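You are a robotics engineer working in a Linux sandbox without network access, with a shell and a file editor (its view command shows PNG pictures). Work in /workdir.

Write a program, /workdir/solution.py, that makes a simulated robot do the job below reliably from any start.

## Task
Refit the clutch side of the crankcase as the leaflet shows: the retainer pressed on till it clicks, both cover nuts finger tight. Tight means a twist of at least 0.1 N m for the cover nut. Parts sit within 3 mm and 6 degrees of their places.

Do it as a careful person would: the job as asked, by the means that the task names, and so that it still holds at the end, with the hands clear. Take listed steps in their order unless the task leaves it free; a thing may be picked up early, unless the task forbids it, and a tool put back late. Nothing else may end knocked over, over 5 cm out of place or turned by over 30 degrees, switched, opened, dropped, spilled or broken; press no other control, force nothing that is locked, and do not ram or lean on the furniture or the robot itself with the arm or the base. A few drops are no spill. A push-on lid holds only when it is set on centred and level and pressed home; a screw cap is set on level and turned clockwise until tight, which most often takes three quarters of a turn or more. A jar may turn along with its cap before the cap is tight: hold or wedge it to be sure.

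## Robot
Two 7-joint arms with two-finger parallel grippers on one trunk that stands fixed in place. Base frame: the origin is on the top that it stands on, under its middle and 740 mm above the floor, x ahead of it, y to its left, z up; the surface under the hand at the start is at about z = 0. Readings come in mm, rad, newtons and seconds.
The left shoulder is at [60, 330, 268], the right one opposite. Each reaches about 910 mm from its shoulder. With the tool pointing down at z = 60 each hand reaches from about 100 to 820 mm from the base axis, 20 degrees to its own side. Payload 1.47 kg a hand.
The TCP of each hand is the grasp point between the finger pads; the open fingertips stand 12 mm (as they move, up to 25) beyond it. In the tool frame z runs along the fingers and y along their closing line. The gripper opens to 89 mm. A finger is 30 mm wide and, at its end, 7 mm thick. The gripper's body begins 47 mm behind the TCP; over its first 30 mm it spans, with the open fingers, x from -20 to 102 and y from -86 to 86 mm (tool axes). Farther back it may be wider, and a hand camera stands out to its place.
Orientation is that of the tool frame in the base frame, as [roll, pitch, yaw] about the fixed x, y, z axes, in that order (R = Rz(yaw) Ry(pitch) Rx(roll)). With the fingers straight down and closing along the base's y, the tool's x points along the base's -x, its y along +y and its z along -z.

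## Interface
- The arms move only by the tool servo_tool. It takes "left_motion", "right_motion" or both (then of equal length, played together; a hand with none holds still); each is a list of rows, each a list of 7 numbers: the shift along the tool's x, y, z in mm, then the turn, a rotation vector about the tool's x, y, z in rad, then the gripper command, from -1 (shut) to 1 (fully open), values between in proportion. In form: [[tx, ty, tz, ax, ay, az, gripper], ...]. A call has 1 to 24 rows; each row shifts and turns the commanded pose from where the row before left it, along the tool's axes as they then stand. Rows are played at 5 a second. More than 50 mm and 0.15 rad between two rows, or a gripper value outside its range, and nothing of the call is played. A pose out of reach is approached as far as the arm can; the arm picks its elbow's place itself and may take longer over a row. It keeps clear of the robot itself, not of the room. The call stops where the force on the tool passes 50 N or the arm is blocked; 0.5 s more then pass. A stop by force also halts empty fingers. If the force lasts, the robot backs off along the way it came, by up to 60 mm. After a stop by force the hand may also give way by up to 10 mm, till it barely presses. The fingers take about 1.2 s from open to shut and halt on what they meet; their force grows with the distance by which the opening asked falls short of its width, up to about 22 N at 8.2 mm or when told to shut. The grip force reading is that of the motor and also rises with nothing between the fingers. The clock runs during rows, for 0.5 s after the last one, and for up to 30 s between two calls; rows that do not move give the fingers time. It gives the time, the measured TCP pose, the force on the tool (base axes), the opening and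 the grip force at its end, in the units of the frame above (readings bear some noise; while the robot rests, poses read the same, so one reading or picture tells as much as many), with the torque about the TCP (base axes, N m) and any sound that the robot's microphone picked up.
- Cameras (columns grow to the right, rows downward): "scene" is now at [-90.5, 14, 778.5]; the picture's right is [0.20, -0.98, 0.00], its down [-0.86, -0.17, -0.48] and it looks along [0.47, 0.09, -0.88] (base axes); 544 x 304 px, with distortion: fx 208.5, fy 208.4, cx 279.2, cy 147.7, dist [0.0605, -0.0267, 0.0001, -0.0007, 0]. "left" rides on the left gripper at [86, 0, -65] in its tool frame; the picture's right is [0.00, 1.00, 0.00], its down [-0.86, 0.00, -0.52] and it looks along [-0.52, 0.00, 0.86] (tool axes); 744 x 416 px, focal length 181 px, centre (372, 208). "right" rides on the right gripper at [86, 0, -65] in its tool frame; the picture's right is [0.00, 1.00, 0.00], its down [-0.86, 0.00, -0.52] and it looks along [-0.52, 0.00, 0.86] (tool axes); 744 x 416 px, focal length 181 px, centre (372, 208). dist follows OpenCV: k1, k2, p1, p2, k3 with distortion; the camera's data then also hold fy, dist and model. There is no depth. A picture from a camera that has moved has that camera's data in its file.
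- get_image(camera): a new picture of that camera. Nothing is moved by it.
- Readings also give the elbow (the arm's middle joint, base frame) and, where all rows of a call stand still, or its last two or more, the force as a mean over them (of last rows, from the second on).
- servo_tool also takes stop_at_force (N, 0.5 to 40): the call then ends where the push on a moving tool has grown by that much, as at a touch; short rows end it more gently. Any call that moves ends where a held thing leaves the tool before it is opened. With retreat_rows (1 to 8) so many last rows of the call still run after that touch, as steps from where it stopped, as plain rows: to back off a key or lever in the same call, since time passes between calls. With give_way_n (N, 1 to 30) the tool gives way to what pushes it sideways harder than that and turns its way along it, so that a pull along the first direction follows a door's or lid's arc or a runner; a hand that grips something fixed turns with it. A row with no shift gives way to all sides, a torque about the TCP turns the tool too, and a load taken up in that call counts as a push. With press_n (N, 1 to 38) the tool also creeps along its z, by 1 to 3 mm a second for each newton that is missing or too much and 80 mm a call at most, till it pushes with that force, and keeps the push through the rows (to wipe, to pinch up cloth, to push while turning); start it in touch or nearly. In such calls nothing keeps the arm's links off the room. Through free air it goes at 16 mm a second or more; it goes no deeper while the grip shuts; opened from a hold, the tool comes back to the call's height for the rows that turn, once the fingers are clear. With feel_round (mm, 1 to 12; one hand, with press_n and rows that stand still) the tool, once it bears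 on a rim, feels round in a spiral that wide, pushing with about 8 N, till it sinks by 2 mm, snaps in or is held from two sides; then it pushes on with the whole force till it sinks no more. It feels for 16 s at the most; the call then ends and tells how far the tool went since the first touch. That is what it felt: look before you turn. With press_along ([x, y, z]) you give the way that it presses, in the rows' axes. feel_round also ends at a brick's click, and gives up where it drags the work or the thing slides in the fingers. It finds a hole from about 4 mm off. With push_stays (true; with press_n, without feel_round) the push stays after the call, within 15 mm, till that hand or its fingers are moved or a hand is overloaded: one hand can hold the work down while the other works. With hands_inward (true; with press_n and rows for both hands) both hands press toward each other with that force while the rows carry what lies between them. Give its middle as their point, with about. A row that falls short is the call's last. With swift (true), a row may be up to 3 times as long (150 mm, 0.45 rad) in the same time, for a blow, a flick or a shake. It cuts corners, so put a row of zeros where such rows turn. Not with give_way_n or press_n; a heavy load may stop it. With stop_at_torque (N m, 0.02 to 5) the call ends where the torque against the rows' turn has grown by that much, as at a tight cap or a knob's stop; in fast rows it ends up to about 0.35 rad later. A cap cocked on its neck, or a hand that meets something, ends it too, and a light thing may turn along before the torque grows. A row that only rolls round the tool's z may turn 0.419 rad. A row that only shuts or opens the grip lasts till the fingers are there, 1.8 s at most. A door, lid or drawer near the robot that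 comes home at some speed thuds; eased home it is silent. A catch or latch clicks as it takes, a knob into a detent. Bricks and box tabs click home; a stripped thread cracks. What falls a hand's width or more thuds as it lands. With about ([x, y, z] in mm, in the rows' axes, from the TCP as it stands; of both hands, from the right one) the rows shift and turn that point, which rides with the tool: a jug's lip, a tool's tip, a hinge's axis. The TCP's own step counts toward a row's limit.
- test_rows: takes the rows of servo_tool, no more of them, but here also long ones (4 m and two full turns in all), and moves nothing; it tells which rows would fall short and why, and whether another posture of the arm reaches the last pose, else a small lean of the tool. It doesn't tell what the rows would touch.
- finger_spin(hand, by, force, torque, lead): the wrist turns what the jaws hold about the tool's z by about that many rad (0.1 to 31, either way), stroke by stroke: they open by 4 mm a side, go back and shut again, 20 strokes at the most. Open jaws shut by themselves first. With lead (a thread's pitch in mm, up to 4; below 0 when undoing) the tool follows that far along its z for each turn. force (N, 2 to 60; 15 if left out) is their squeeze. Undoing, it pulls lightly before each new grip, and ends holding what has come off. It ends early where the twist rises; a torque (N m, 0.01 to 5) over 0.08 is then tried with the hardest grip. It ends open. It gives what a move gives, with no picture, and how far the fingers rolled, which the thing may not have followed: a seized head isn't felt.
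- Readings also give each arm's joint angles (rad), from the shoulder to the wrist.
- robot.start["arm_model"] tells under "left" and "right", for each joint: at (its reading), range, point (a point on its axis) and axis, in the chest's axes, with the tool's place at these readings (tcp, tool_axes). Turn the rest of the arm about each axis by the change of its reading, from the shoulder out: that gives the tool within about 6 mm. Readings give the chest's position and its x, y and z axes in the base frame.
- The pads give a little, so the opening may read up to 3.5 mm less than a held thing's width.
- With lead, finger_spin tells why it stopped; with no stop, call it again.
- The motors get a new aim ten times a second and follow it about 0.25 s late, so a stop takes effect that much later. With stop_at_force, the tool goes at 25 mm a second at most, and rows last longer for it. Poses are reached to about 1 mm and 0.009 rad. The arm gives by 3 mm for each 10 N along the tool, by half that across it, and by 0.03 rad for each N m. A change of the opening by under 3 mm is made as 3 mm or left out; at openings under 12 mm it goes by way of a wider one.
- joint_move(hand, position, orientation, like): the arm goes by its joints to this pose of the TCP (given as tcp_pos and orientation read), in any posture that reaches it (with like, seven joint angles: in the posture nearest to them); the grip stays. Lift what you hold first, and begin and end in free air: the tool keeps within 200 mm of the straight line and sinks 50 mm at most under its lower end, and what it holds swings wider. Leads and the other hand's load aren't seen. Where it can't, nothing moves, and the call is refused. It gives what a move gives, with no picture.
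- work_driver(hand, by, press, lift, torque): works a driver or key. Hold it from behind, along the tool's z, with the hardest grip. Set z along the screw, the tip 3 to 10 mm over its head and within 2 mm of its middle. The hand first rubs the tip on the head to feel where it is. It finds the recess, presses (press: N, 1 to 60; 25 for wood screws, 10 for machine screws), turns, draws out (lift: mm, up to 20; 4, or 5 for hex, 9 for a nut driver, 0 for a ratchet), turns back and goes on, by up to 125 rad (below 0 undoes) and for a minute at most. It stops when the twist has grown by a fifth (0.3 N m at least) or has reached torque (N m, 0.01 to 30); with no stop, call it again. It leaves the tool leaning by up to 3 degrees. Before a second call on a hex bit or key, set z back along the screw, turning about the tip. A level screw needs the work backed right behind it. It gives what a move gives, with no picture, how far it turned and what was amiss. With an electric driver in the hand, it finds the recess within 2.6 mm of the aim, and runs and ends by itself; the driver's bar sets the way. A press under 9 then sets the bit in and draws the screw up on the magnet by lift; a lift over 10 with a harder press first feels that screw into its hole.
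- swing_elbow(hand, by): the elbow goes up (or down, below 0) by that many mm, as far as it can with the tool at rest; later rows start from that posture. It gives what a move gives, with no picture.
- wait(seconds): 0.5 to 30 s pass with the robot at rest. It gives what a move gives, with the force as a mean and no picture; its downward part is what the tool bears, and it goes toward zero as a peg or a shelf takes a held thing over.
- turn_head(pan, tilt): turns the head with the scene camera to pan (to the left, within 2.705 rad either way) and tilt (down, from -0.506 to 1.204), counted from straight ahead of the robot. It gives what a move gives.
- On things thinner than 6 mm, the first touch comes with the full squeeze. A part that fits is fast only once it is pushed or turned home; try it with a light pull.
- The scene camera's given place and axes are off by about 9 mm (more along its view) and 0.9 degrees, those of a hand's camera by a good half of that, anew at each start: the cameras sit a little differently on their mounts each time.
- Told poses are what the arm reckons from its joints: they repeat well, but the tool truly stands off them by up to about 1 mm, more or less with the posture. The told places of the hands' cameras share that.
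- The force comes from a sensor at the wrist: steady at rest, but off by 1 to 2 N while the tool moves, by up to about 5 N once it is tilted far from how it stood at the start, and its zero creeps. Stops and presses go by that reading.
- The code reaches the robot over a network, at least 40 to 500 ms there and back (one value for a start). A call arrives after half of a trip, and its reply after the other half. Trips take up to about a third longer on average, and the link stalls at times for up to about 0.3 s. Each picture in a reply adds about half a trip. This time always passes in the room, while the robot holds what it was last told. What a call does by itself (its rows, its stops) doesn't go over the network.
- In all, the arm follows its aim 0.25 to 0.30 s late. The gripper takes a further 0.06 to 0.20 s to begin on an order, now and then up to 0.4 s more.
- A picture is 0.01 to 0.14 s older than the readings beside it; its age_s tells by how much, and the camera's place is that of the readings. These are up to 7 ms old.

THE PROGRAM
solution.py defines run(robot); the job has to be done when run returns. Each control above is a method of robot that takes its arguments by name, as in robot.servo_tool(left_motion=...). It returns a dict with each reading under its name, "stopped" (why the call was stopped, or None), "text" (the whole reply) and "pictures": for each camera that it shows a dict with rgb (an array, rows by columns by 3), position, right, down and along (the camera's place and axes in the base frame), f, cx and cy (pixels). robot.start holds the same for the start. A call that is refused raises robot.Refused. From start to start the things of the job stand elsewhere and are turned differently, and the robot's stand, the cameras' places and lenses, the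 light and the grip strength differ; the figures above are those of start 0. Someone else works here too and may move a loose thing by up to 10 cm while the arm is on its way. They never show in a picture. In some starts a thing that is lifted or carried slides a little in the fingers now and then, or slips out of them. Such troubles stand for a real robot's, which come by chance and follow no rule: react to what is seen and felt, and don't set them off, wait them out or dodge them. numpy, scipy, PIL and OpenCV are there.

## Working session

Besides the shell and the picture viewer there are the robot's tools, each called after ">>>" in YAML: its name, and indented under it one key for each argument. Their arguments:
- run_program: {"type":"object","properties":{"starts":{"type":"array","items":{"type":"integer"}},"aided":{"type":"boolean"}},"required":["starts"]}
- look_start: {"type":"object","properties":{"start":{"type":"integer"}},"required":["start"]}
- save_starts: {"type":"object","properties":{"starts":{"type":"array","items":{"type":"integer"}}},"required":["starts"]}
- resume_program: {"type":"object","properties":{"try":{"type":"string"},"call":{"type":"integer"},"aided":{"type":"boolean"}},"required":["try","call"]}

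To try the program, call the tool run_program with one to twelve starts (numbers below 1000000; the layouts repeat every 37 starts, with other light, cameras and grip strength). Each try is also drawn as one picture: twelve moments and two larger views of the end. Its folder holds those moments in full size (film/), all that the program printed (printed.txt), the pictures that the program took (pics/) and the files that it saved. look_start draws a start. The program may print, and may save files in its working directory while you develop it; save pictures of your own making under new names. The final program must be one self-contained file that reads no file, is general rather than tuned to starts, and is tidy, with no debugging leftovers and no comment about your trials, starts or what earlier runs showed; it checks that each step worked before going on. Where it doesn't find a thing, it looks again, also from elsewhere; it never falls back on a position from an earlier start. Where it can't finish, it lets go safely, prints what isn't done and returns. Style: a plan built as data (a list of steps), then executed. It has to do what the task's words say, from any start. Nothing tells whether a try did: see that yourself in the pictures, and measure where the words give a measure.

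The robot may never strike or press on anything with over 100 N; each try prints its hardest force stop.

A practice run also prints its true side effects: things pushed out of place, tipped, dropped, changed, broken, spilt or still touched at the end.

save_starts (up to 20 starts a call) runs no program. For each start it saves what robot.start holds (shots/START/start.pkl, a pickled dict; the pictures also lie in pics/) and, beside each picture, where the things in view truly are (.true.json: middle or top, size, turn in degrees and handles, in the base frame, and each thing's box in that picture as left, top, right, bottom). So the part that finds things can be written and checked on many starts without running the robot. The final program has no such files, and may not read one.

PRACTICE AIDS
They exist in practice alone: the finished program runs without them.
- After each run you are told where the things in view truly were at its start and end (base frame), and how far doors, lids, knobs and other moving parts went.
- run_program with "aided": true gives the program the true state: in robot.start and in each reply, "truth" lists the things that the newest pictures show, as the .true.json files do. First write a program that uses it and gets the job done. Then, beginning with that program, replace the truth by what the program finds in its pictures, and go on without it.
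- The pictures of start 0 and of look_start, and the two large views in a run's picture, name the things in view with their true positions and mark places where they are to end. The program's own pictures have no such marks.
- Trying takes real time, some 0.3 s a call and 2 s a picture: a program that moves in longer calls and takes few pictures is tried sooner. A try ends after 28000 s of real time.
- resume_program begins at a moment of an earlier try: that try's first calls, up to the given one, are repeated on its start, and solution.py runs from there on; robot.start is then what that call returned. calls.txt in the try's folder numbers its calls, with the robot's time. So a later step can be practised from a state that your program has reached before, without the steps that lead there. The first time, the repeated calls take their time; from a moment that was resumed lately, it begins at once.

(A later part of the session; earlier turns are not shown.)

>>> run_program:
  starts: [1042,1043,1044,1045,1046,1047,1048,1049]

```text
start 1042: the program ran to its end; ended at 996 s after 342 calls; force stops 0; side effects: none; picture: runs/058_start1042/film.png
truly, at the start (base frame, mm): needle bearing middle [316.0, 416.0, 7.0], turned -63.0 degrees; clutch drum middle [328.0, 529.0, 13.0], turned -75.0 degrees; rim sprocket middle [604.0, 665.0, 14.0], turned -126.0 degrees; steel side plate middle [199.0, 295.0, 23.0], turned -107.0 degrees; sprocket cover middle [315.0, 12.0, 18.0], turned -68.0 degrees; push-on retainer middle [577.0, 329.0, 5.0], turned -163.0 degrees; clutch leaflet middle [614.0, 173.0, 133.0], turned -135.0 degrees; narrow parts board middle [186.0, 253.0, 11.0], turned -107.0 degrees
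truly, at the end (base frame, mm): sprocket cover middle [441.0, 365.0, 89.0], turned -135.0 degrees; cover nut middle [387.0, 313.0, 101.0], turned 50.0 degrees; cover nut middle [416.0, 341.0, 101.0], turned 69.0 degrees; clutch leaflet middle [614.0, 173.0, 133.0], turned -135.0 degrees; narrow parts board middle [186.0, 253.0, 11.0], turned -107.0 degrees; square parts board middle [641.0, 580.0, 8.0], turned -137.0 degrees
first cover nut tight: stopped in row 17 (left hand): the arm was blocked (arm near the robot's body); the commanded pose is now the measured one
All is fitted and checked.

start 1043: the program ran to its end; ended at 934 s after 316 calls; force stops 0; side effects: none; picture: runs/058_start1043/film.png
truly, at the start (base frame, mm): needle bearing middle [415.0, 251.0, 15.0], turned 136.0 degrees; clutch drum middle [645.0, 594.0, 21.0], turned 141.0 degrees; rim sprocket middle [494.0, 246.0, 4.0], turned 112.0 degrees; steel side plate middle [227.0, 191.0, 23.0], turned -147.0 degrees; sprocket cover middle [325.0, 7.0, 18.0], turned 16.0 degrees; push-on retainer middle [461.0, 585.0, 15.0], turned -84.0 degrees; cover nut middle [439.0, 171.0, 6.0], turned -116.0 degrees; cover nut middle [278.0, 362.0, 6.0], turned 11.0 degrees; clutch leaflet middle [701.0, 130.0, 133.0], turned -136.0 degrees; square parts board middle [541.0, 622.0, 8.0], turned -134.0 degrees
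truly, at the end (base frame, mm): steel side plate middle [401.0, 326.0, 71.0], turned -135.0 degrees; sprocket cover middle [442.0, 364.0, 89.0], turned -135.0 degrees; cover nut middle [387.0, 313.0, 101.0], turned -109.0 degrees; cover nut middle [416.0, 341.0, 101.0], turned -48.0 degrees; narrow parts board middle [190.0, 167.0, 11.0], turned -147.0 degrees; clutch leaflet middle [701.0, 130.0, 133.0], turned -136.0 degrees; square parts board middle [541.0, 622.0, 8.0], turned -134.0 degrees
needle bearing on the shaft: it is no longer where it was
All is fitted and checked.

start 1044: the program ran to its end; ended at 966 s after 340 calls; force stops 0; side effects: none; picture: runs/058_start1044/film.png
truly, at the start (base frame, mm): needle bearing middle [302.0, 466.0, 7.0], turned -66.0 degrees; clutch drum middle [677.0, 437.0, 23.0], turned 69.0 degrees; rim sprocket middle [590.0, 390.0, 14.0], turned -171.0 degrees; steel side plate middle [165.0, 171.0, 23.0], turned -158.0 degrees; sprocket cover middle [212.0, 12.0, 18.0], turned -134.0 degrees; push-on retainer middle [523.0, 180.0, 5.0], turned -175.0 degrees; cover nut middle [277.0, -59.0, 6.0], turned -111.0 degrees; cover nut middle [75.0, 156.0, 16.0], turned 177.0 degrees; clutch leaflet middle [649.0, 71.0, 133.0], turned -133.0 degrees; square parts board middle [607.0, 461.0, 8.0], turned -124.0 degrees
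truly, at the end (base frame, mm): sprocket cover middle [370.0, 293.0, 89.0], turned -135.0 degrees; cover nut middle [345.0, 270.0, 101.0], turned -61.0 degrees; cover nut middle [317.0, 242.0, 101.0], turned -125.0 degrees; narrow parts board middle [124.0, 155.0, 11.0], turned -158.0 degrees; clutch leaflet middle [649.0, 71.0, 133.0], turned -133.0 degrees; square parts board middle [607.0, 461.0, 8.0], turned -124.0 degrees
needle bearing on the shaft: it slipped out of the fingers
All is fitted and checked.

start 1045: the program ran to its end; ended at 1021 s after 311 calls; force stops 0; side effects: none; picture: runs/058_start1045/film.png
truly, at the start (base frame, mm): needle bearing middle [692.0, 499.0, 17.0], turned -75.0 degrees; clutch drum middle [602.0, 322.0, 13.0], turned -31.0 degrees; rim sprocket middle [320.0, 480.0, 4.0], turned 77.0 degrees; steel side plate middle [263.0, 210.0, 23.0], turned -138.0 degrees; sprocket cover middle [294.0, 15.0, 18.0], turned -104.0 degrees; push-on retainer middle [775.0, 562.0, 15.0], turned -175.0 degrees; cover nut middle [571.0, 245.0, 6.0], turned 89.0 degrees; cover nut middle [187.0, 304.0, 6.0], turned -3.0 degrees; narrow parts board middle [230.0, 180.0, 11.0], turned -138.0 degrees; square parts board middle [704.0, 520.0, 8.0], turned -122.0 degrees
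truly, at the end (base frame, mm): sprocket cover middle [477.0, 399.0, 89.0], turned -135.0 degrees; cover nut middle [423.0, 348.0, 101.0], turned 72.0 degrees; cover nut middle [451.0, 376.0, 101.0], turned 14.0 degrees; narrow parts board middle [230.0, 180.0, 11.0], turned -138.0 degrees; clutch leaflet middle [745.0, 194.0, 133.0], turned -133.0 degrees; square parts board middle [704.0, 520.0, 8.0], turned -122.0 degrees
All is fitted and checked.

start 1046: the program ran to its end; ended at 837 s after 393 calls; force stops 0; side effects: none; picture: runs/058_start1046/film.png
truly, at the start (base frame, mm): needle bearing middle [372.0, 495.0, 7.0], turned -97.0 degrees; clutch drum middle [500.0, 622.0, 13.0], turned -76.0 degrees; rim sprocket middle [738.0, 455.0, 4.0], turned 91.0 degrees; steel side plate middle [181.0, 109.0, 23.0], turned -138.0 degrees; sprocket cover middle [206.0, -63.0, 18.0], turned 33.0 degrees; push-on retainer middle [472.0, 201.0, 5.0], turned -44.0 degrees; cover nut middle [213.0, 306.0, 6.0], turned -79.0 degrees; cover nut middle [-68.0, 146.0, 6.0], turned -91.0 degrees; clutch leaflet middle [624.0, 87.0, 133.0], turned -144.0 degrees; square parts board middle [554.0, 458.0, 8.0], turned -135.0 degrees; narrow parts board middle [148.0, 79.0, 11.0], turned -138.0 degrees
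truly, at the end (base frame, mm): needle bearing middle [395.0, 320.0, 74.0], turned 21.0 degrees; clutch drum middle [500.0, 622.0, 13.0], turned -76.0 degrees; rim sprocket middle [738.0, 455.0, 4.0], turned 91.0 degrees; steel side plate middle [181.0, 109.0, 23.0], turned -138.0 degrees; sprocket cover middle [206.0, -63.0, 18.0], turned 33.0 degrees; push-on retainer middle [472.0, 201.0, 5.0], turned -44.0 degrees; cover nut middle [213.0, 306.0, 6.0], turned -79.0 degrees; cover nut middle [-68.0, 146.0, 6.0], turned -91.0 degrees
needle bearing on the shaft: the needle bearing does not sit right
needle bearing on the shaft: the needle bearing is nowhere to be seen
needle bearing on the shaft: the needle bearing does not sit right
needle bearing on the shaft: the fingers missed it
needle bearing on the shaft: the needle bearing does not sit right
Not done: needle bearing on the shaft; clutch drum on the bearing; rim sprocket on the splines; retainer pressed on; side plate on the studs; cover on the studs; first cover nut tight; second cover nut tight

start 1047: the program ran to its end; ended at 987 s after 330 calls; force stops 0; side effects: none; picture: runs/058_start1047/film.png
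truly, at the start (base frame, mm): needle bearing middle [437.0, 540.0, 7.0], turned 163.0 degrees; clutch drum middle [644.0, 327.0, 13.0], turned 7.0 degrees; rim sprocket middle [713.0, 486.0, 14.0], turned 145.0 degrees; steel side plate middle [301.0, 452.0, 23.0], turned -100.0 degrees; sprocket cover middle [320.0, 33.0, 18.0], turned -134.0 degrees; push-on retainer middle [532.0, 723.0, 5.0], turned -70.0 degrees; cover nut middle [163.0, 243.0, 6.0], turned 8.0 degrees; cover nut middle [309.0, 187.0, 6.0], turned -133.0 degrees; clutch leaflet middle [674.0, 118.0, 133.0], turned -138.0 degrees; narrow parts board middle [294.0, 408.0, 11.0], turned -100.0 degrees
truly, at the end (base frame, mm): sprocket cover middle [510.0, 435.0, 89.0], turned -135.0 degrees; cover nut middle [458.0, 383.0, 101.0], turned 13.0 degrees; cover nut middle [486.0, 412.0, 101.0], turned -88.0 degrees; narrow parts board middle [294.0, 408.0, 11.0], turned -100.0 degrees; clutch leaflet middle [674.0, 118.0, 133.0], turned -138.0 degrees; square parts board middle [733.0, 531.0, 8.0], turned -144.0 degrees
clutch drum on the bearing: it slipped out of the fingers
second cover nut tight: it slipped out of the fingers
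All is fitted and checked.

start 1048: the program ran to its end; ended at 874 s after 296 calls; force stops 0; side effects: none; picture: runs/058_start1048/film.png
truly, at the start (base frame, mm): needle bearing middle [707.0, 521.0, 17.0], turned 41.0 degrees; clutch drum middle [444.0, 617.0, 13.0], turned -39.0 degrees; rim sprocket middle [406.0, 520.0, 4.0], turned 121.0 degrees; steel side plate middle [190.0, 234.0, 23.0], turned -111.0 degrees; sprocket cover middle [434.0, -10.0, 18.0], turned 0.0 degrees; push-on retainer middle [756.0, 511.0, 15.0], turned -58.0 degrees; cover nut middle [231.0, 375.0, 6.0], turned -56.0 degrees; cover nut middle [413.0, 155.0, 6.0], turned -169.0 degrees; narrow parts board middle [175.0, 193.0, 11.0], turned -111.0 degrees; clutch leaflet middle [702.0, 249.0, 133.0], turned -131.0 degrees
truly, at the end (base frame, mm): steel side plate middle [401.0, 326.0, 71.0], turned -136.0 degrees; sprocket cover middle [441.0, 365.0, 89.0], turned -135.0 degrees; cover nut middle [416.0, 341.0, 101.0], turned -46.0 degrees; cover nut middle [387.0, 313.0, 101.0], turned -108.0 degrees; narrow parts board middle [175.0, 193.0, 11.0], turned -111.0 degrees; clutch leaflet middle [702.0, 249.0, 133.0], turned -131.0 degrees; square parts board middle [667.0, 538.0, 8.0], turned -131.0 degrees
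All is fitted and checked.

start 1049: the program ran to its end; ended at 881 s after 310 calls; force stops 0; side effects: none; picture: runs/058_start1049/film.png
truly, at the start (base frame, mm): needle bearing middle [632.0, 716.0, 7.0], turned 133.0 degrees; clutch drum middle [610.0, 319.0, 13.0], turned -23.0 degrees; rim sprocket middle [422.0, 564.0, 4.0], turned 75.0 degrees; steel side plate middle [178.0, 265.0, 23.0], turned -137.0 degrees; sprocket cover middle [230.0, 115.0, 18.0], turned -144.0 degrees; push-on retainer middle [410.0, 255.0, 13.0], turned -140.0 degrees; cover nut middle [494.0, 186.0, 6.0], turned 66.0 degrees; cover nut middle [337.0, 436.0, 6.0], turned 163.0 degrees; square parts board middle [624.0, 528.0, 8.0], turned -135.0 degrees; narrow parts board middle [146.0, 235.0, 11.0], turned -137.0 degrees; clutch leaflet middle [739.0, 191.0, 133.0], turned -128.0 degrees
truly, at the end (base frame, mm): steel side plate middle [401.0, 326.0, 71.0], turned -135.0 degrees; sprocket cover middle [441.0, 364.0, 89.0], turned -135.0 degrees; cover nut middle [387.0, 313.0, 101.0], turned 70.0 degrees; cover nut middle [416.0, 341.0, 101.0], turned -127.0 degrees; narrow parts board middle [146.0, 235.0, 11.0], turned -137.0 degrees; clutch leaflet middle [739.0, 191.0, 133.0], turned -128.0 degrees; square parts board middle [624.0, 528.0, 8.0], turned -135.0 degrees
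rim sprocket on the splines: it slipped out of the fingers
All is fitted and checked.
```

```bash
cd /workdir; ls runs/058_start1046/pics | head -100 | tr '\n' ' '; sed -n 30,75p runs/058_start1046/calls.txt | tr '\n' ';'; cat dev/probe2.py dev/pb.py
```

```text
000_left.json 000_left.png 000_right.json 000_right.png 000_scene.json 000_scene.png 007_left.json 007_left.png 010_left.json 010_left.png 012_left.json 012_left.png 017_left.json 017_left.png 020_left.json 020_left.png 024_left.json 024_left.png 028_left.json 028_left.png 032_left.json 032_left.png 036_left.json 036_left.png 039_left.json 039_left.png 044_left.json 044_left.png 048_left.json 048_left.png 052_left.json 052_left.png 058_left.json 058_left.png 063_left.json 063_left.png 072_left.json 072_left.png 082_left.json 082_left.png 085_left.json 085_left.png 089_left.json 089_left.png 093_left.json 093_left.png 096_left.json 096_left.png 100_left.json 100_left.png 103_left.json 103_left.png 107_left.json 107_left.png 111_left.json 111_left.png 115_left.json 115_left.png 119_left.json 119_left.png 123_left.json 123_left.png 127_left.json 127_left.png 130_left.json 130_left.png 134_left.json 134_left.png 137_left.json 137_left.png 140_left.json 140_left.png 144_left.json 144_left.png 148_left.json 148_left.png 152_left.json 152_left.png 155_left.json 155_left.png 159_left.json 159_left.png 162_left.json 162_left.png 165_left.json 165_left.png 168_left.json 168_left.png 171_left.json 171_left.png 175_left.json 175_left.png 178_left.json 178_left.png 183_left.json 183_left.png 188_left.json 188_left.png 191_left.json 191_left.png 30 57.5 s servo_tool;31 57.7 s get_image;32 88.0 s test_rows;33 93.5 s servo_tool;34 93.7 s get_image;35 94.6 s test_rows;36 99.1 s servo_tool;37 99.3 s get_image;38 102.4 s test_rows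;39 106.7 s servo_tool;40 106.9 s get_image;41 108.7 s servo_tool;42 110.4 s servo_tool;43 112.5 s servo_tool;44 114.2 s servo_tool;45 114.4 s get_image;46 116.7 s servo_tool;47 117.0 s test_rows;48 119.9 s servo_tool;49 120.1 s get_image;50 121.6 s servo_tool;51 123.8 s servo_tool;52 132.0 s servo_tool;53 133.1 s servo_tool;54 134.6 s servo_tool;55 136.3 s servo_tool;56 138.1 s servo_tool;57 138.2 s get_image;58 140.4 s servo_tool;59 142.7 s servo_tool;60 145.6 s servo_tool;61 147.3 s servo_tool;62 149.0 s servo_tool;63 149.3 s test_rows;64 151.2 s servo_tool;65 151.4 s get_image;66 152.3 s test_rows;67 156.2 s servo_tool;68 156.4 s get_image;69 157.6 s test_rows;70 162.7 s servo_tool;71 162.9 s get_image;72 163.2 s test_rows;73 165.9 s servo_tool;74 166.1 s get_image;75 166.4 s test_rows;"""probe2.py run file: solution.py = debug build + constants of that run + pb.py + the file's run()"""
import sys,subprocess,os,pickle
from vw import *
from p10_job import *
run=sys.argv[1];cache='/workdir/tmp/const_%s.txt'%run
if not os.path.exists(cache):
    S=shots(run);eye=S[-1].hand.eye;grey=S[-1].hand.grey
    for x in S[:3]: x.hand.eye=eye
    case=max(map(find_crankcase,S[:3]),key=lambda m:m[0])[1];case=refine(CASE,case,S[:3],(3,3,0,0,0,.02))
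    for x in S[:3]: x.hand.grey=grey
    leaf=find_leaflet(case,S[:3])[1]
    open(cache,'w').write('CASE_AT=%r\nEYE=%r\nGREY=%r\nLEAF=%r\nGREEN=%r\n'%((case[:3,3].tolist(),float(heading(case[:,0]))),eye.tolist(),np.array(grey).tolist(),leaf.tolist(),np.array(bench_tint(case,S[:3])).tolist()))
    print(case[:3,3],np.degrees(heading(case[:,0])),leaf[:3,3])
subprocess.run(['python','build.py','/workdir/tmp/base.py'],cwd='/workdir/dev')
open('/workdir/solution.py','w').write(open('/workdir/tmp/base.py').read()+'\n'+open(cache).read()+open('/workdir/dev/pb.py').read()+'\n'+open(sys.argv[2]).read())
def setup(robot, fitted=0):
    """probe helper: get to know the bench from a resumed state"""
    robot.start.update(robot.wait(seconds=0.5))
    robot.start["arm_model"] = {"left": {"point": [0, [60, 330, 0]]}, "right": {"point": [0, [60, -330, 0]]}}
    b = Bench(robot); h = b.hand = b.worker = b.hands[0]; b.helper = b.hands[1]
    b.case = frame(CASE_AT[0], UP * CASE_AT[1]); h.eye = np.array(EYE); h.grey = np.array(GREY)
    h.wall = b.helper.wall = b.case @ frame((0, 500, 0)); b.room.put("wall", WALL, h.wall)
    b.fix("case", crankcase_bulk(), b.case, CASE)
    b.room.put("leaflet", leaflet_bulk(), np.array(LEAF))
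    b.green = np.array(GREEN)
    f = Fitter(robot, b)
    for st in PLAN[:fitted]:
        f.fitted[st] = b.case @ frame(st.seat); b.fix(st, st.part.shape, f.fitted[st], st.part.shape)
    b.work_with(h); h.asked = h.opening
    return b, f
def go_on(robot, fitted, last, where):
    """probe helper: fits steps fitted..last-1; the first one's part is near `where` (case frame)"""
    b, f = setup(robot, fitted); h = b.hand
    h.load = None; h.rise(40)
    b.screens.update({e.name: (ARM_FOOT, frame(e.shoulder * (1, 1, 0))) for e in b.hands}, leaflet=(PAGE_EDGES, np.array(LEAF) @ ON_STAND))
    b.view = b.survey(1)
    for k, outline in enumerate(b.view.boards()):
        b.fix(("board", k), Shape(1).block(outline, 0, 10), np.eye(4))
    for part in PARTS:
        waiting = [s for s in PLAN[fitted:] if s.part is part]
        for s, pose in zip(waiting, b.sightings(b.view, part, b.room, 7 if part is NUT else 1 if part.oblong else 3) if waiting else []):
            b.lay(s, pose); log("seen", s.name, b.say(pose))
    if where: b.lay(PLAN[fitted], b.case @ frame(where))
    print([s.name for s in f.work_through(PLAN[:last])], round(h.reply["time"]))
```

```bash
cd /workdir; cat dev/p3_vision.py; cat dev/p2_shapes.py | head -60
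```

```text
from p2_shapes import *
#---
# ---------------------------------------------------------------- pictures

MOUNT = frame((86.1, 0, -64.8), Rotation.from_euler("xyz", (-0.5436, 0, np.pi / 2)).as_matrix())


def tip_reach(opening):
    """How far the fingertips stand beyond the TCP at this opening."""
    return float(np.sqrt(55.0 ** 2 - (opening / 2 - 8.5) ** 2) - 29.6)


def gripper_shape(opening):
    """Fingers, links and body in the tool's frame, as far as the camera sees them."""
    shape, tip, half = Shape(1), tip_reach(opening), opening / 2
    for side in (1, -1):
        for wide, outer, back, front in ((15, 7, 17, 0), (15, 12, 38, 17), (16, 20, 50, 38), (16, 36, 80, 50)):
            y = sorted((side * (half - 0.5), side * (half + outer)))
            shape.block([(wide, y[0]), (wide, y[1]), (-wide, y[1]), (-wide, y[0])], tip - back, tip - front + 0.5)
    return shape.block(mirrored([(20, 60), (-20, 60)]), -150, -44)


class Shot:
    """A hand camera's picture. `hand.eye` corrects the camera's told place on its mount."""

    def __init__(self, hand, picture, opening):
        self.hand, self.focal = hand, picture["f"]
        self.centre = np.array([picture["cx"], picture["cy"]]) - 0.5
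        axes = np.array([picture["right"], picture["down"], picture["along"]]).T
        self.told = frame(picture["position"], Rotation.from_matrix(axes).as_matrix())
        self.tool = self.told @ inverse(MOUNT)
        self.rgb = np.asarray(picture["rgb"], np.float32)
        self.size = np.array(self.rgb.shape[1::-1])
        self.gripper = gripper_shape(opening)
        self.screens = []                    # shapes, with their poses, that may be in the way

    @property
    def camera(self):
        return self.told @ self.hand.eye

    def pixels(self, points, camera=None):
        local = carry(inverse(self.camera if camera is None else camera), points)
        return local[..., :2] / np.maximum(local[..., 2:], 1.0) * self.focal + self.centre

    def tints(self, points):
        """Green against red, green against blue and brightness, as logarithms, less `hand.grey`."""
        pixels = self.pixels(points)
        light = np.log(sample(self.rgb, pixels.reshape(len(pixels), -1, 2)).reshape(points.shape) + 12)
        return light @ np.array([(-1, 0, 1 / 3), (1, 1, 1 / 3), (0, -1, 1 / 3)], np.float32) - self.hand.grey

    def open_to(self, points, of=None):
        """Which points (of some shape) are in the picture with nothing else in front of them."""
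        pixels, eye = self.pixels(points), self.camera[:3, 3]
        free = ((pixels > 3) & (pixels < self.size - 4)).all(-1)
        for shape, pose in [(self.gripper, self.tool)] + self.screens:
            if shape is not of:
                into = inverse(pose)
                free[free] = ~shape.hides(carry(into, points[free]), carry(into, eye))
        return free

    def edges(self, shape, pose):
        """The edges in view: points in the shape's frame, inward normals in the picture, shades."""
        rows = shape.seen_from(carry(inverse(pose), self.camera[:3, 3]))
        rows = rows[self.open_to(carry(pose, rows[:, :3]), shape)]
        along = self.pixels(carry(pose, rows[:, :3] + 0.1 * rows[:, 3:6])) - self.pixels(carry(pose, rows[:, :3]))
        along /= norm(along)[:, None] + 1e-9
        from_above = (self.camera[:3, 3] - carry(pose, rows[:, :3])) @ pose[:3, 2] > 0
        return rows[:, :3], along[:, ::-1] * (1, -1), np.sign(rows[:, 6]) * from_above

    @lru_cache(maxsize=9)
    def field(self, blur):
        """Per pixel: the direction of the edge there (as a double angle) and the way to the light."""
        smooth = cv2.GaussianBlur(np.sqrt(self.rgb + 8) * 20, (0, 0), 0.6 + 0.2 * blur)
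        gx, gy = cv2.Sobel(smooth, -1, 1, 0) / 8, cv2.Sobel(smooth, -1, 0, 1) / 8
        xx, yy, xy = (gx * gx).mean(2), (gy * gy).mean(2), (gx * gy).mean(2)
        power = xx + yy + 16
        field = np.dstack([(xx - yy) / power, 2 * xy / power, gx.mean(2) / power ** 0.5, gy.mean(2) / power ** 0.5])
        return cv2.GaussianBlur(field, (0, 0), blur) if blur else field

    def nearest_edges(self, pixels, normals, shades, span):
        """Offset along each normal to the best edge within `span` pixels, and its strength."""
        steps = np.arange(-span - 1.5, span + 1.6, 0.5)
        line = pixels[:, None] + steps[:, None] * normals[:, None]
        aside = (normals[:, ::-1] * (-0.7, 0.7))[:, None]
        profile = sum(sample(self.rgb, line + k * aside, cv2.INTER_CUBIC) for k in (-1, 0, 1)) / 3
        slope, steps = profile[:, 2:] - profile[:, :-2], steps[1:-1]
        size = np.sqrt((slope ** 2).mean(2))
        wrong = shades[:, None] * slope.mean(2) > 0.5 * size
        peaks = (size[:, 1:-1] >= size[:, 2:]) & (size[:, 1:-1] > size[:, :-2]) & ~wrong[:, 1:-1]
        merit = peaks * size[:, 1:-1] * np.exp(-(steps[1:-1] / span) ** 2)
        best, row = merit.argmax(1) + 1, np.arange(len(pixels))
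        before, peak, after = (size[row, best + k] for k in (-1, 0, 1))
        offset = steps[best] + 0.25 * (before - after) / np.minimum(before - 2 * peak + after, -1e-6)
        return np.clip(offset, -span - 1, span + 1), np.clip((peak - 3) / 14, 0, 1) * (merit.max(1) > 0)


def sample(image, pixels, how=cv2.INTER_LINEAR):
    return cv2.remap(image, np.asarray(pixels, np.float32), None, how)


def agreement(shape, pose, shots, shifts=((0, 0, 0),), blur=0):
    """For each shift of the pose, how well the shape's edges agree with the pictures (up to 1).
    Edges of all directions count alike, so that mere stripes agree with nothing."""
    total, count = np.zeros(len(shifts)), 0.1 * len(shape.edges)
    for shot in shots:
        points, normals, shades = shot.edges(shape, pose)
        if len(points):
            into = inverse(shot.camera)
            x, y, z = (np.float32(carry(into @ pose, points).T[:, None])
                       + np.float32(into[:3, :3] @ np.transpose(shifts))[..., None])
            scale, (cx, cy) = np.float32(shot.focal) / np.maximum(z, 1), np.float32(shot.centre)
            field = cv2.remap(shot.field(blur), x * scale + cx, y * scale + cy, cv2.INTER_LINEAR)
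            (nx, ny), lined = normals.T, np.where(shades != 0, 0.6, 1)[:, None]
            ways = np.c_[nx * nx - ny * ny, 2 * nx * ny]
            weights = np.exp(-1.6 * ways @ ways.mean(0))
            expected = np.c_[lined * ways, -0.4 * shades[:, None] * normals] * (weights / weights.mean())[:, None]
            total += field.reshape(len(shifts), -1) @ np.float32(expected.ravel())
            count += len(points)
    return total / count


def square_of_shifts(half, step):
    ticks = np.arange(-round(half / step), round(half / step) + 1) * step
    return np.array([(x, y, 0.0) for x in ticks for y in ticks])


def best_match(shape, poses, shots, shifts, blur, keep=1):
    """The poses that agree best with the pictures, each at its best shift."""
    found = []
    for pose in poses:
        scores = agreement(shape, pose, shots, shifts, blur)
        found.append((scores.max(), shifted(pose, shifts[scores.argmax()])))
    return sorted(found, key=lambda match: -match[0])[:keep]


def adjust(shape, shots, place, spread, spans):
    """Least squares on the edges. place(x) gives the shape's pose and the cameras' poses for
    the unknowns x, which are expected to be zero to within `spread`."""
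    spread = np.asarray(spread, float)
    free, x = np.flatnonzero(spread), np.zeros(len(spread))
    for span in spans:
        pose, cameras = place(x)
        targets = []
        for k, shot in enumerate(shots):
            points, normals, shades = shot.edges(shape, pose)
            if len(points):
                pixels = shot.pixels(carry(pose, points), cameras[k])
                offset, weight = shot.nearest_edges(pixels, normals, shades, span)
                targets.append((k, points, normals, (pixels * normals).sum(1) + offset, weight))
        if not targets:
            break

        def misses(x):
            pose, cameras = place(x)
            return np.concatenate([(shots[k].pixels(carry(pose, points), cameras[k]) * normals).sum(1) - aim
                                   for k, points, normals, aim, _ in targets])

        strength, miss = np.concatenate([target[4] for target in targets]), misses(x)
        slopes = np.array([misses(x + 0.01 * spread * (np.arange(len(x)) == k)) - miss for k in free]).T / 0.01
        step = np.zeros(len(free))
        for _ in range(3):
            weight = strength / (1 + ((miss + slopes @ step) / (0.3 * span)) ** 2)
            step = -np.linalg.solve(slopes.T @ (slopes * weight[:, None]) + np.eye(len(free)),
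                                    slopes.T @ (weight * miss) + x[free] / spread[free])
        x[free] += step * spread[free]
    return x


def refine(shape, pose, shots, spread, spans=(2.5, 2, 1.5, 1.5)):
    """The pose fitted to the pictures; `spread` bounds its shifts and turns in base axes."""
    cameras = [shot.camera for shot in shots]
    return nudged(pose, adjust(shape, shots, lambda x: (nudged(pose, x), cameras), spread, spans))


# ---------------------------------------------------------------- the crankcase

CASE = crankcase()
PAD_SLOT = Shape(2).block(PAD, 51, 69.3).outline(SLOT, 70.1, DARK, 0.5)


def top_view(shot, xs, ys, z):
    """The picture laid on the level z, and where it shows that level."""
    points = np.dstack(np.meshgrid(xs, ys, indexing="ij") + (np.full((len(xs), len(ys)), z),))
    pixels = shot.pixels(points)
    return sample(shot.rgb, pixels), ((pixels > 2) & (pixels < shot.size - 3)).all(-1)


def find_crankcase(shot):
    """Score and pose of the best match, tried at each dark disc on grey."""
    xs, ys = np.arange(-100, 900, 3.0), np.arange(-900, 900, 3.0)
    view, seen = top_view(shot, xs, ys, 58.0)
    light = np.log(view.mean(2) + 10)
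    grey = np.clip(1 - 3 * np.ptp(view, axis=2) / (view.max(2) + 10), 0, 1) * seen
    radius = 3 * np.hypot(*np.mgrid[-14:15, -14:15])
    disc, ring = ((a < radius) & (radius < b) for a, b in ((8, 24), (33, 43)))

    def mean(image, where):
        return cv2.filter2D(image, -1, where / where.sum())

    merit = (mean(light, ring) - mean(light, disc)) * mean(grey, ring) * mean(grey, disc)
    peaks = np.argwhere(merit == ndimage.maximum_filter(merit, 15))
    found = []
    for i, j in peaks[np.argsort(-merit[tuple(peaks.T)])[:5]]:
        poses = [frame((xs[i], ys[j], 0), UP * yaw) for yaw in np.radians(np.arange(0, 360, 4))]
        pose = best_match(CASE, poses, [shot], square_of_shifts(9, 3), 1.5)[0][1]
        pose = refine(CASE, pose, [shot], (10, 10, 5, 0, 0, 0.1), (3, 2, 1.5))
        found.append((agreement(CASE, pose, [shot])[0], pose))
    return max(found, key=lambda match: match[0])


def match_crankcase(shot, near):
    """The crankcase as this one picture has it, looked for around where it is expected."""
    poses = [nudged(near, np.r_[0, 0, z, 0, 0, turn]) for z in range(-24, 25, 8) for turn in (-0.025, 0, 0.025)]
    pose = best_match(CASE, poses, [shot], square_of_shifts(27, 1.8), 1.0)[0][1]
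    return refine(CASE, pose, [shot], (10, 10, 8, 0.02, 0.02, 0.03), (4, 3, 2, 1.5))


def calibrate(hand, near, shots):
    """Fits the camera's place on its mount along with the crankcase, which stands on the bench."""
    near, corners = frame((*near[:2, 3], 0), UP * heading(near[:, 0])), CASE.corners()
    seen = [shot.pixels(carry(match_crankcase(shot, near), corners)) for shot in shots]
    bounds = np.r_[20, 20, 0, 0, 0, 0.05, np.repeat((6, 0.012), 3)]

    def misses(x):
        case, eye = nudged(near, x * bounds), frame(*(x * bounds)[6:].reshape(2, 3))
        off = [shot.pixels(carry(case, corners), shot.told @ eye) - aim for shot, aim in zip(shots, seen)]
        return np.r_[np.arcsinh(np.ravel(off) / 2), x]

    rough = optimize.least_squares(misses, np.zeros(12)).x * bounds

    def place(x):
        eye = frame(*(rough + x[:12])[6:].reshape(2, 3))
        return nudged(near, rough + x[:12]), [nudged(shot.told, slack) @ eye
                                              for shot, slack in zip(shots, x[12:].reshape(-1, 6))]

    hand.eye = frame(*rough[6:].reshape(2, 3))
    slack = np.tile(np.repeat((0.3, 0.001), 3), len(shots))
    fine = rough + adjust(CASE, shots, place, np.r_[bounds, slack], (3, 2, 1.5, 1.5))[:12]
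    hand.eye = frame(*fine[6:].reshape(2, 3))
    return nudged(near, fine)


# ---------------------------------------------------------------- the leaflet

PAGE_EDGES = Shape(8).block(PAGE, -4, 0).outline(PAGE, 0, LIGHT, 3)
ON_STAND = frame((0, 0, 4), (PAGE_LEAN, 0, 0))


def find_leaflet(case, shots):
    """Score and pose of the leaflet, which stands behind the crankcase and faces it."""
    poses = [case @ frame((x, y, 0), UP * yaw) @ ON_STAND for x in range(-320, 400, 80)
             for y in (160, 240, 320) for yaw in np.radians(np.arange(-21, 22, 3))]
    shifts = square_of_shifts(40, 8) @ case[:3, :3].T
    found = []
    for _, pose in best_match(PAGE_EDGES, poses, shots, shifts, 2.5, 4):
        pose = refine(PAGE_EDGES, pose, shots, (10, 10, 1, 0, 0, 0.05), (6, 4, 2))
        found.append((agreement(PAGE_EDGES, pose, shots, blur=1.0)[0], pose @ inverse(ON_STAND)))
    return max(found, key=lambda match: match[0])


# ---------------------------------------------------------------- the bench

def tints_at(points, shots):
    return np.vstack([shot.tints(points)[shot.open_to(points)] for shot in shots])


def bench_tint(case, shots):
    """The tint of the bench's green top, or None where too little of it is in view."""
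    tints = tints_at(carry(case, square_of_shifts(220, 11) * (1.8, 1.2, 0) + (50, 20, 0)), shots)
    if len(tints) < 400:
        return None
    greenest = np.median(tints[np.argsort(-tints[:, :2].min(1))[:len(tints) // 2]], 0)
    return np.median(tints[np.argsort(norm(tints[:, :2] - greenest[:2]))[:len(tints) // 2]], 0)


def grey_tint(case, shots):
    """The tint of the crankcase's grey deck, with the brightness of the bench."""
    deck = carry(case, [(x, y, 50) for x in range(-30, 31, 10) for y in (-42, -36, 36, 42)])
    return np.r_[np.median(tints_at(deck, shots), 0)[:2], bench_tint(case, shots)[2]]


def find_wall(case, shots):
    """A pose on the wall behind the crankcase, where the green of the bench ends."""
    ys = np.arange(200, 900, 5.0)
    points = carry(case, np.dstack(np.meshgrid(np.arange(-600, 800, 5.0), ys, [0.0])))
    green = np.zeros(points.shape[:2], bool)
    for shot in shots:
        tint = bench_tint(case, [shot])
        if tint is not None:
            alike = norm(shot.tints(points)[..., :2] - tint[:2]) < 0.09
            green |= ndimage.binary_opening(alike, np.ones((5, 9)))
    ends = green.sum(1) < 9
    return case @ frame((0, ys[ends.argmax() if ends.any() else -1], 0))
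from p1_geom import *
#---
# Shades of an edge: the outline's inside is DARK or LIGHT against its outside. Twice that
# marks an edge that shows only against the background, not against its own side face.
DARK, LIGHT = 1, -1
STUDS = (70.0, 110.0)
BASE_PLATE = mirrored([(180, 70), (-90, 70)])
DECK = mirrored([(145, 36), (36.5, 55.7), (-43, 55.7), (-65.8, 30.8)])
PAD = mirrored([(137.9, 23.6), (48.4, 30.5)])
LEDGE = mirrored([(-49.9, 28.9), (-64.2, 28.9)])
SLOT = rectangle(57.2, 94.9, 12.1, 15.3)
BOLTS = [(x, y) for x in (-78, 168) for y in (-58, 58)]
COVER_OUTLINE = np.array([(135, -20.1), (135, 20.1), (25.2, 44.2), (-63.1, 50.2),
                          (-63.1, -23.9), (-37.1, -48), (15, -48)])
SIDE_PLATE = mirrored([(44.9, 20), (-43, 28)])
PAGE, PAGE_LEAN = rectangle(-210, 210, 0, 297), np.radians(60)


def crankcase():
    """Origin on the bench under the crankshaft, x toward the studs."""
    shape = Shape(3.5)
    shape.block(BASE_PLATE, 1, 7).outline(BASE_PLATE, 7, 2 * DARK, 2).outline(BASE_PLATE, 1, DARK, 2)
    shape.block(DECK, 7, 50.7).outline(DECK, 50.7, 2 * LIGHT, 10)
    shape.block(PAD, 51, 69.3).outline(PAD, 69.3, gap=6)
    shape.block(LEDGE, 51, 70.8).outline(LEDGE, 70.8, gap=2)
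    shape.outline(SLOT, 70.1, DARK, 0.5)
    for at in BOLTS:
        shape.circle(8.1, 9.2, at, LIGHT, 14)
    for at in ((-45, -42), (-45, 44), (42, -44), (42, 45)):
        shape.circle(3.3, 54.8, at, DARK, 12)
    for start in np.arange(3) * 2 * np.pi / 3:
        shape.circle(26.8, 63.2, dark=DARK, count=14, arc=(start + 0.25, start + 1.84))
        shape.circle(16.7, 63.6, dark=DARK, count=7, arc=(start + 0.4, start + 1.7))
    shape.rod(26.7, 51, 63.2, flanks=False).rod(5.9, 66, 79).rod(3.8, 79, 84.2, flanks=False)
    for x in STUDS:
        shape.rod(3.6, 72, 84, (x, 0)).rod(3.9, 87, 102.5, (x, 0))
    return shape


def crankcase_bulk():
    """All of the crankcase that a finger could meet."""
    shape = Shape(1).block(BASE_PLATE, 0, 8).block((DECK - (40, 0)) * (1.01, 1.04) + (40, 0), 8, 52)
    shape.block(PAD, 52, 70).block(LEDGE, 52, 72).block(rectangle(79, 104, -61, -40), 15, 43)
    for at in BOLTS:
        shape.rod(8, 8, 14, at, False)
    for x in STUDS:
        shape.rod(4, 70, 103, (x, 0), False)
    return shape.rod(27, 52, 63, flanks=False).rod(12, 52, 66, flanks=False).rod(6, 66, 85, flanks=False)


def leaflet_bulk():
    """Origin under the middle of the page's lower edge, y toward the back."""
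    shape = Shape(1)
    for front in np.arange(0, 150, 6.0):
        shape.block(rectangle(-211, 211, front - 2, 195), 0, min(8 + (front + 6) * np.tan(PAGE_LEAN), 266))
    return shape


def needle_bearing():
    shape = Shape(1.4).rod(7.6, 0, 13.9)
```

```bash
cd /workdir; cat dev/vw.py dev/off.py | head -120; cat runs/058_start1046/pics/058_left.json; sed -n 60,112p dev/p2_shapes.py
```

```text
"""vw.py run tag-substring first count [point in base coords] : crops of logged pictures"""
import sys,glob
from data import *
def shots(run):
    L=readlog(glob.glob('/workdir/runs/%s*'%run)[0]);out=[]
    for l in L:
        h=H();h.eye=l['eye'];h.grey=l.get('grey',np.zeros(3));x=mkshot(h,l['told'],l['rgb'],l['opening']);x.tag=l['tag'];x.time=l['time'];x.held=l.get('held');x.opening=l['opening'];out.append(x)
    return out
if __name__=='__main__':
    S=[x for x in shots(sys.argv[1]) if float(sys.argv[2])<=x.time<=float(sys.argv[3])];ims=[]
    c=eval(sys.argv[4]) if len(sys.argv)>4 else None;mm=float(sys.argv[5]) if len(sys.argv)>5 else 60
    for x in S:
        if c is not None and (carry(inverse(x.camera),c)[2]<20 or norm(x.camera[:3,3]-c)>(float(sys.argv[6]) if len(sys.argv)>6 else 260)): continue
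        im=crop(x,np.array(c,float),mm,360) if c is not None else cv2.resize(x.rgb.astype(np.uint8),(558,312))
        cv2.putText(im,'%.0f'%x.time,(3,15),0,.5,(255,0,0),1);ims.append(im)
    mont(ims[:12],4 if c is not None else 3,'tmp/a.png')
"""offline bench for planning tests"""
import builtins,sys;sys.path.insert(0,'/workdir/dev')
builtins.log=lambda *a:print(*a) if VERB[0] else None
VERB=[True]
from data import *
from p10_job import *
import time
F={**pickle.load(open('../tmp/fitsa.pkl','rb')),**pickle.load(open('../tmp/fitsb.pkl','rb'))}
BY=dict(bearing=BEARING,drum=DRUM,sprocket=SPROCKET,retainer=RETAINER,plate=PLATE,cover=COVER,nut=NUT)
class Rob:
    Refused=KeyError
    def __init__(s,n): s.start=pickle.load(open('/workdir/shots/%d/start.pkl'%n,'rb'))
    def test_rows(s,**k): return dict(text='every row is in reach')
def bench(n):
    m=layout(n);r=Rob(n);b=Bench(r);h=b.hand=b.worker=[x for x in b.hands if x.name==m['hand'].name][0];b.helper=[x for x in b.hands if x is not h][0]
    b.case,h.eye=F[n,'cal'];m['hand'].eye=h.eye
    b.helper.wall=h.wall=find_wall(b.case,[Shot(x,r.start['pictures'][x.name],89) for x in b.hands]);b.room.put('wall',WALL,h.wall)
    sh=m['survey'];h.grey=m['hand'].grey=grey_tint(b.case,sh[:3]);b.green=bench_tint(b.case,sh[:3])
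    b.fix('case',crankcase_bulk(),b.case,CASE);b.room.put('leaflet',leaflet_bulk(),m['leaf'])
    h.screens['leaflet']=PAGE_EDGES,m['leaf']@ON_STAND;h.screens['pole']=POLE,np.eye(4)
    for e in b.hands:
        foot=frame(e.shoulder*(1,1,0));b.room.put(e.name,ARM_FOOT,foot);h.screens[e.name]=ARM_FOOT,foot
    for x in m['shots']: x.screens=list(h.screens.values())
    b.view=TopView(b.case,b.ground,b.green,sh)
    for k,o in enumerate(b.view.boards()): b.fix(('board',k),Shape(1).block(o,0,10),np.eye(4))
    steps=list(PLAN)
    for k,(nm,t,ss) in enumerate(m['parts']):
        st=[s for s in steps if s.part is BY[nm]]
        if not st: continue
        steps.remove(st[0])
        if (n,k) in F: b.lay(st[0],F[n,k])
    h.pose=pointing_down(carry(b.case,(0,0,170)),heading(b.case[:3,3]-h.shoulder))
    return b,Fitter(r,b),m
{"position": [450.1, 532.7, 92.0], "right": [0.4196, -0.9077, 0.0008], "down": [-0.7779, -0.3591, 0.5157], "along": [-0.4678, -0.217, -0.8569], "f": 181.1, "cx": 372.0, "cy": 208.0, "age_s": 0.048}    shape = Shape(1.4).rod(7.6, 0, 13.9)
    return shape.circle(7.85, 13.8, dark=LIGHT).circle(6.1, 13.8, dark=DARK).circle(7.8, 0).circle(5.95, 0)


def clutch_drum():
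    shape = Shape(2.0).rod(29.9, 0, 13.8).circle(28.9, 13.8).circle(29.9, 0, dark=DARK)
    shape.rod(10.3, 13.8, 25, flanks=False).circle(8.2, 25, dark=DARK, count=30)
    for angle in np.arange(6) * np.pi / 3:
        spline = carry(frame(turn=UP * angle), [(10.9, -0.8, 0), (12.7, -0.8, 0), (12.7, 0.8, 0), (10.9, 0.8, 0)])
        shape.circle(10.4, 25, dark=LIGHT, count=4, arc=(angle + 0.25, angle + 0.8))
        for a, b in zip(spline[:-1, :2], spline[1:, :2]):
            shape.line(a, b, 25, LIGHT)
    return shape


def rim_sprocket():
    shape = Shape(1.6).rod(18, 0, 8.8, solid=False).circle(18, 8.3, dark=2 * DARK).circle(18, 1, dark=DARK)
    for angle in np.arange(6) * np.pi / 3:
        turn = frame(turn=UP * angle)[:2, :2].T
        bore = np.array([(13.3, -2.9), (13.3, 2.9), (11.7, 2.6), (8.1, 8.8), (9.2, 10.1)]) @ turn
        shape.block(np.array([(13.3, -2.9), (17.6, -3.8), (17.6, 3.8), (13.3, 2.9)]) @ turn, 0, 8.5)
        shape.block(np.array([(11.7, 2.6), (17.6, 3.8), (15.6, 9), (12.1, 13.3), (8.1, 8.8)]) @ turn, 0, 8.5)
        for a, b in zip(bore, bore[1:]):
            shape.line(b, a, 8.5, 2 * DARK).line(b, a, 0.2, DARK)
    return shape


def retainer():
    shape = Shape(1.6).rod(12.5, 0, 1.2, flanks=False).circle(12.5, 1.2).circle(4.2, 0, count=20)
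    return shape.rod(7.4, 1.2, 9.6).circle(7.1, 9.6).circle(7.5, 1.2)


def side_plate():
    shape = Shape(2.5).block(SIDE_PLATE, 0, 2).outline(SIDE_PLATE, 2, gap=5)
    return shape.circle(4.2, 2, (-20, 0), count=14).circle(4.2, 2, (20, 0), count=14)


def sprocket_cover():
    """Origin under the middle of the boss."""
    shape = Shape(3.5).block(COVER_OUTLINE, 0, 22.5).outline(COVER_OUTLINE, 22.5, gap=5).outline(COVER_OUTLINE, 0, gap=5)
    shape.rod(25.1, 22.5, 33.4, flanks=False).circle(25.1, 33.4).circle(17.8, 34.6, dark=DARK)
    for x in STUDS:
        shape.circle(4.25, 22.5, (x, 0), DARK, 14).circle(4.25, 0, (x, 0), count=14)
    return shape.outline(rectangle(55, 125, -13.3, 13.3), 0, gap=3)


def cover_nut():
    head = polygon(7.1, 6, phase=np.pi / 6)
    shape = Shape(1.2).rod(8.3, 0, 1.2, flanks=False).circle(8.3, 1.2, dark=LIGHT)
    for corner in head:
        shape.post(corner, 3, 10)
    shape.block(head, 1.2, 11.8).outline(head, 11.8, LIGHT, 0.6)
    return shape.circle(3.85, 11.8, dark=DARK).circle(3.85, 0).circle(8.3, 0, count=20)
```

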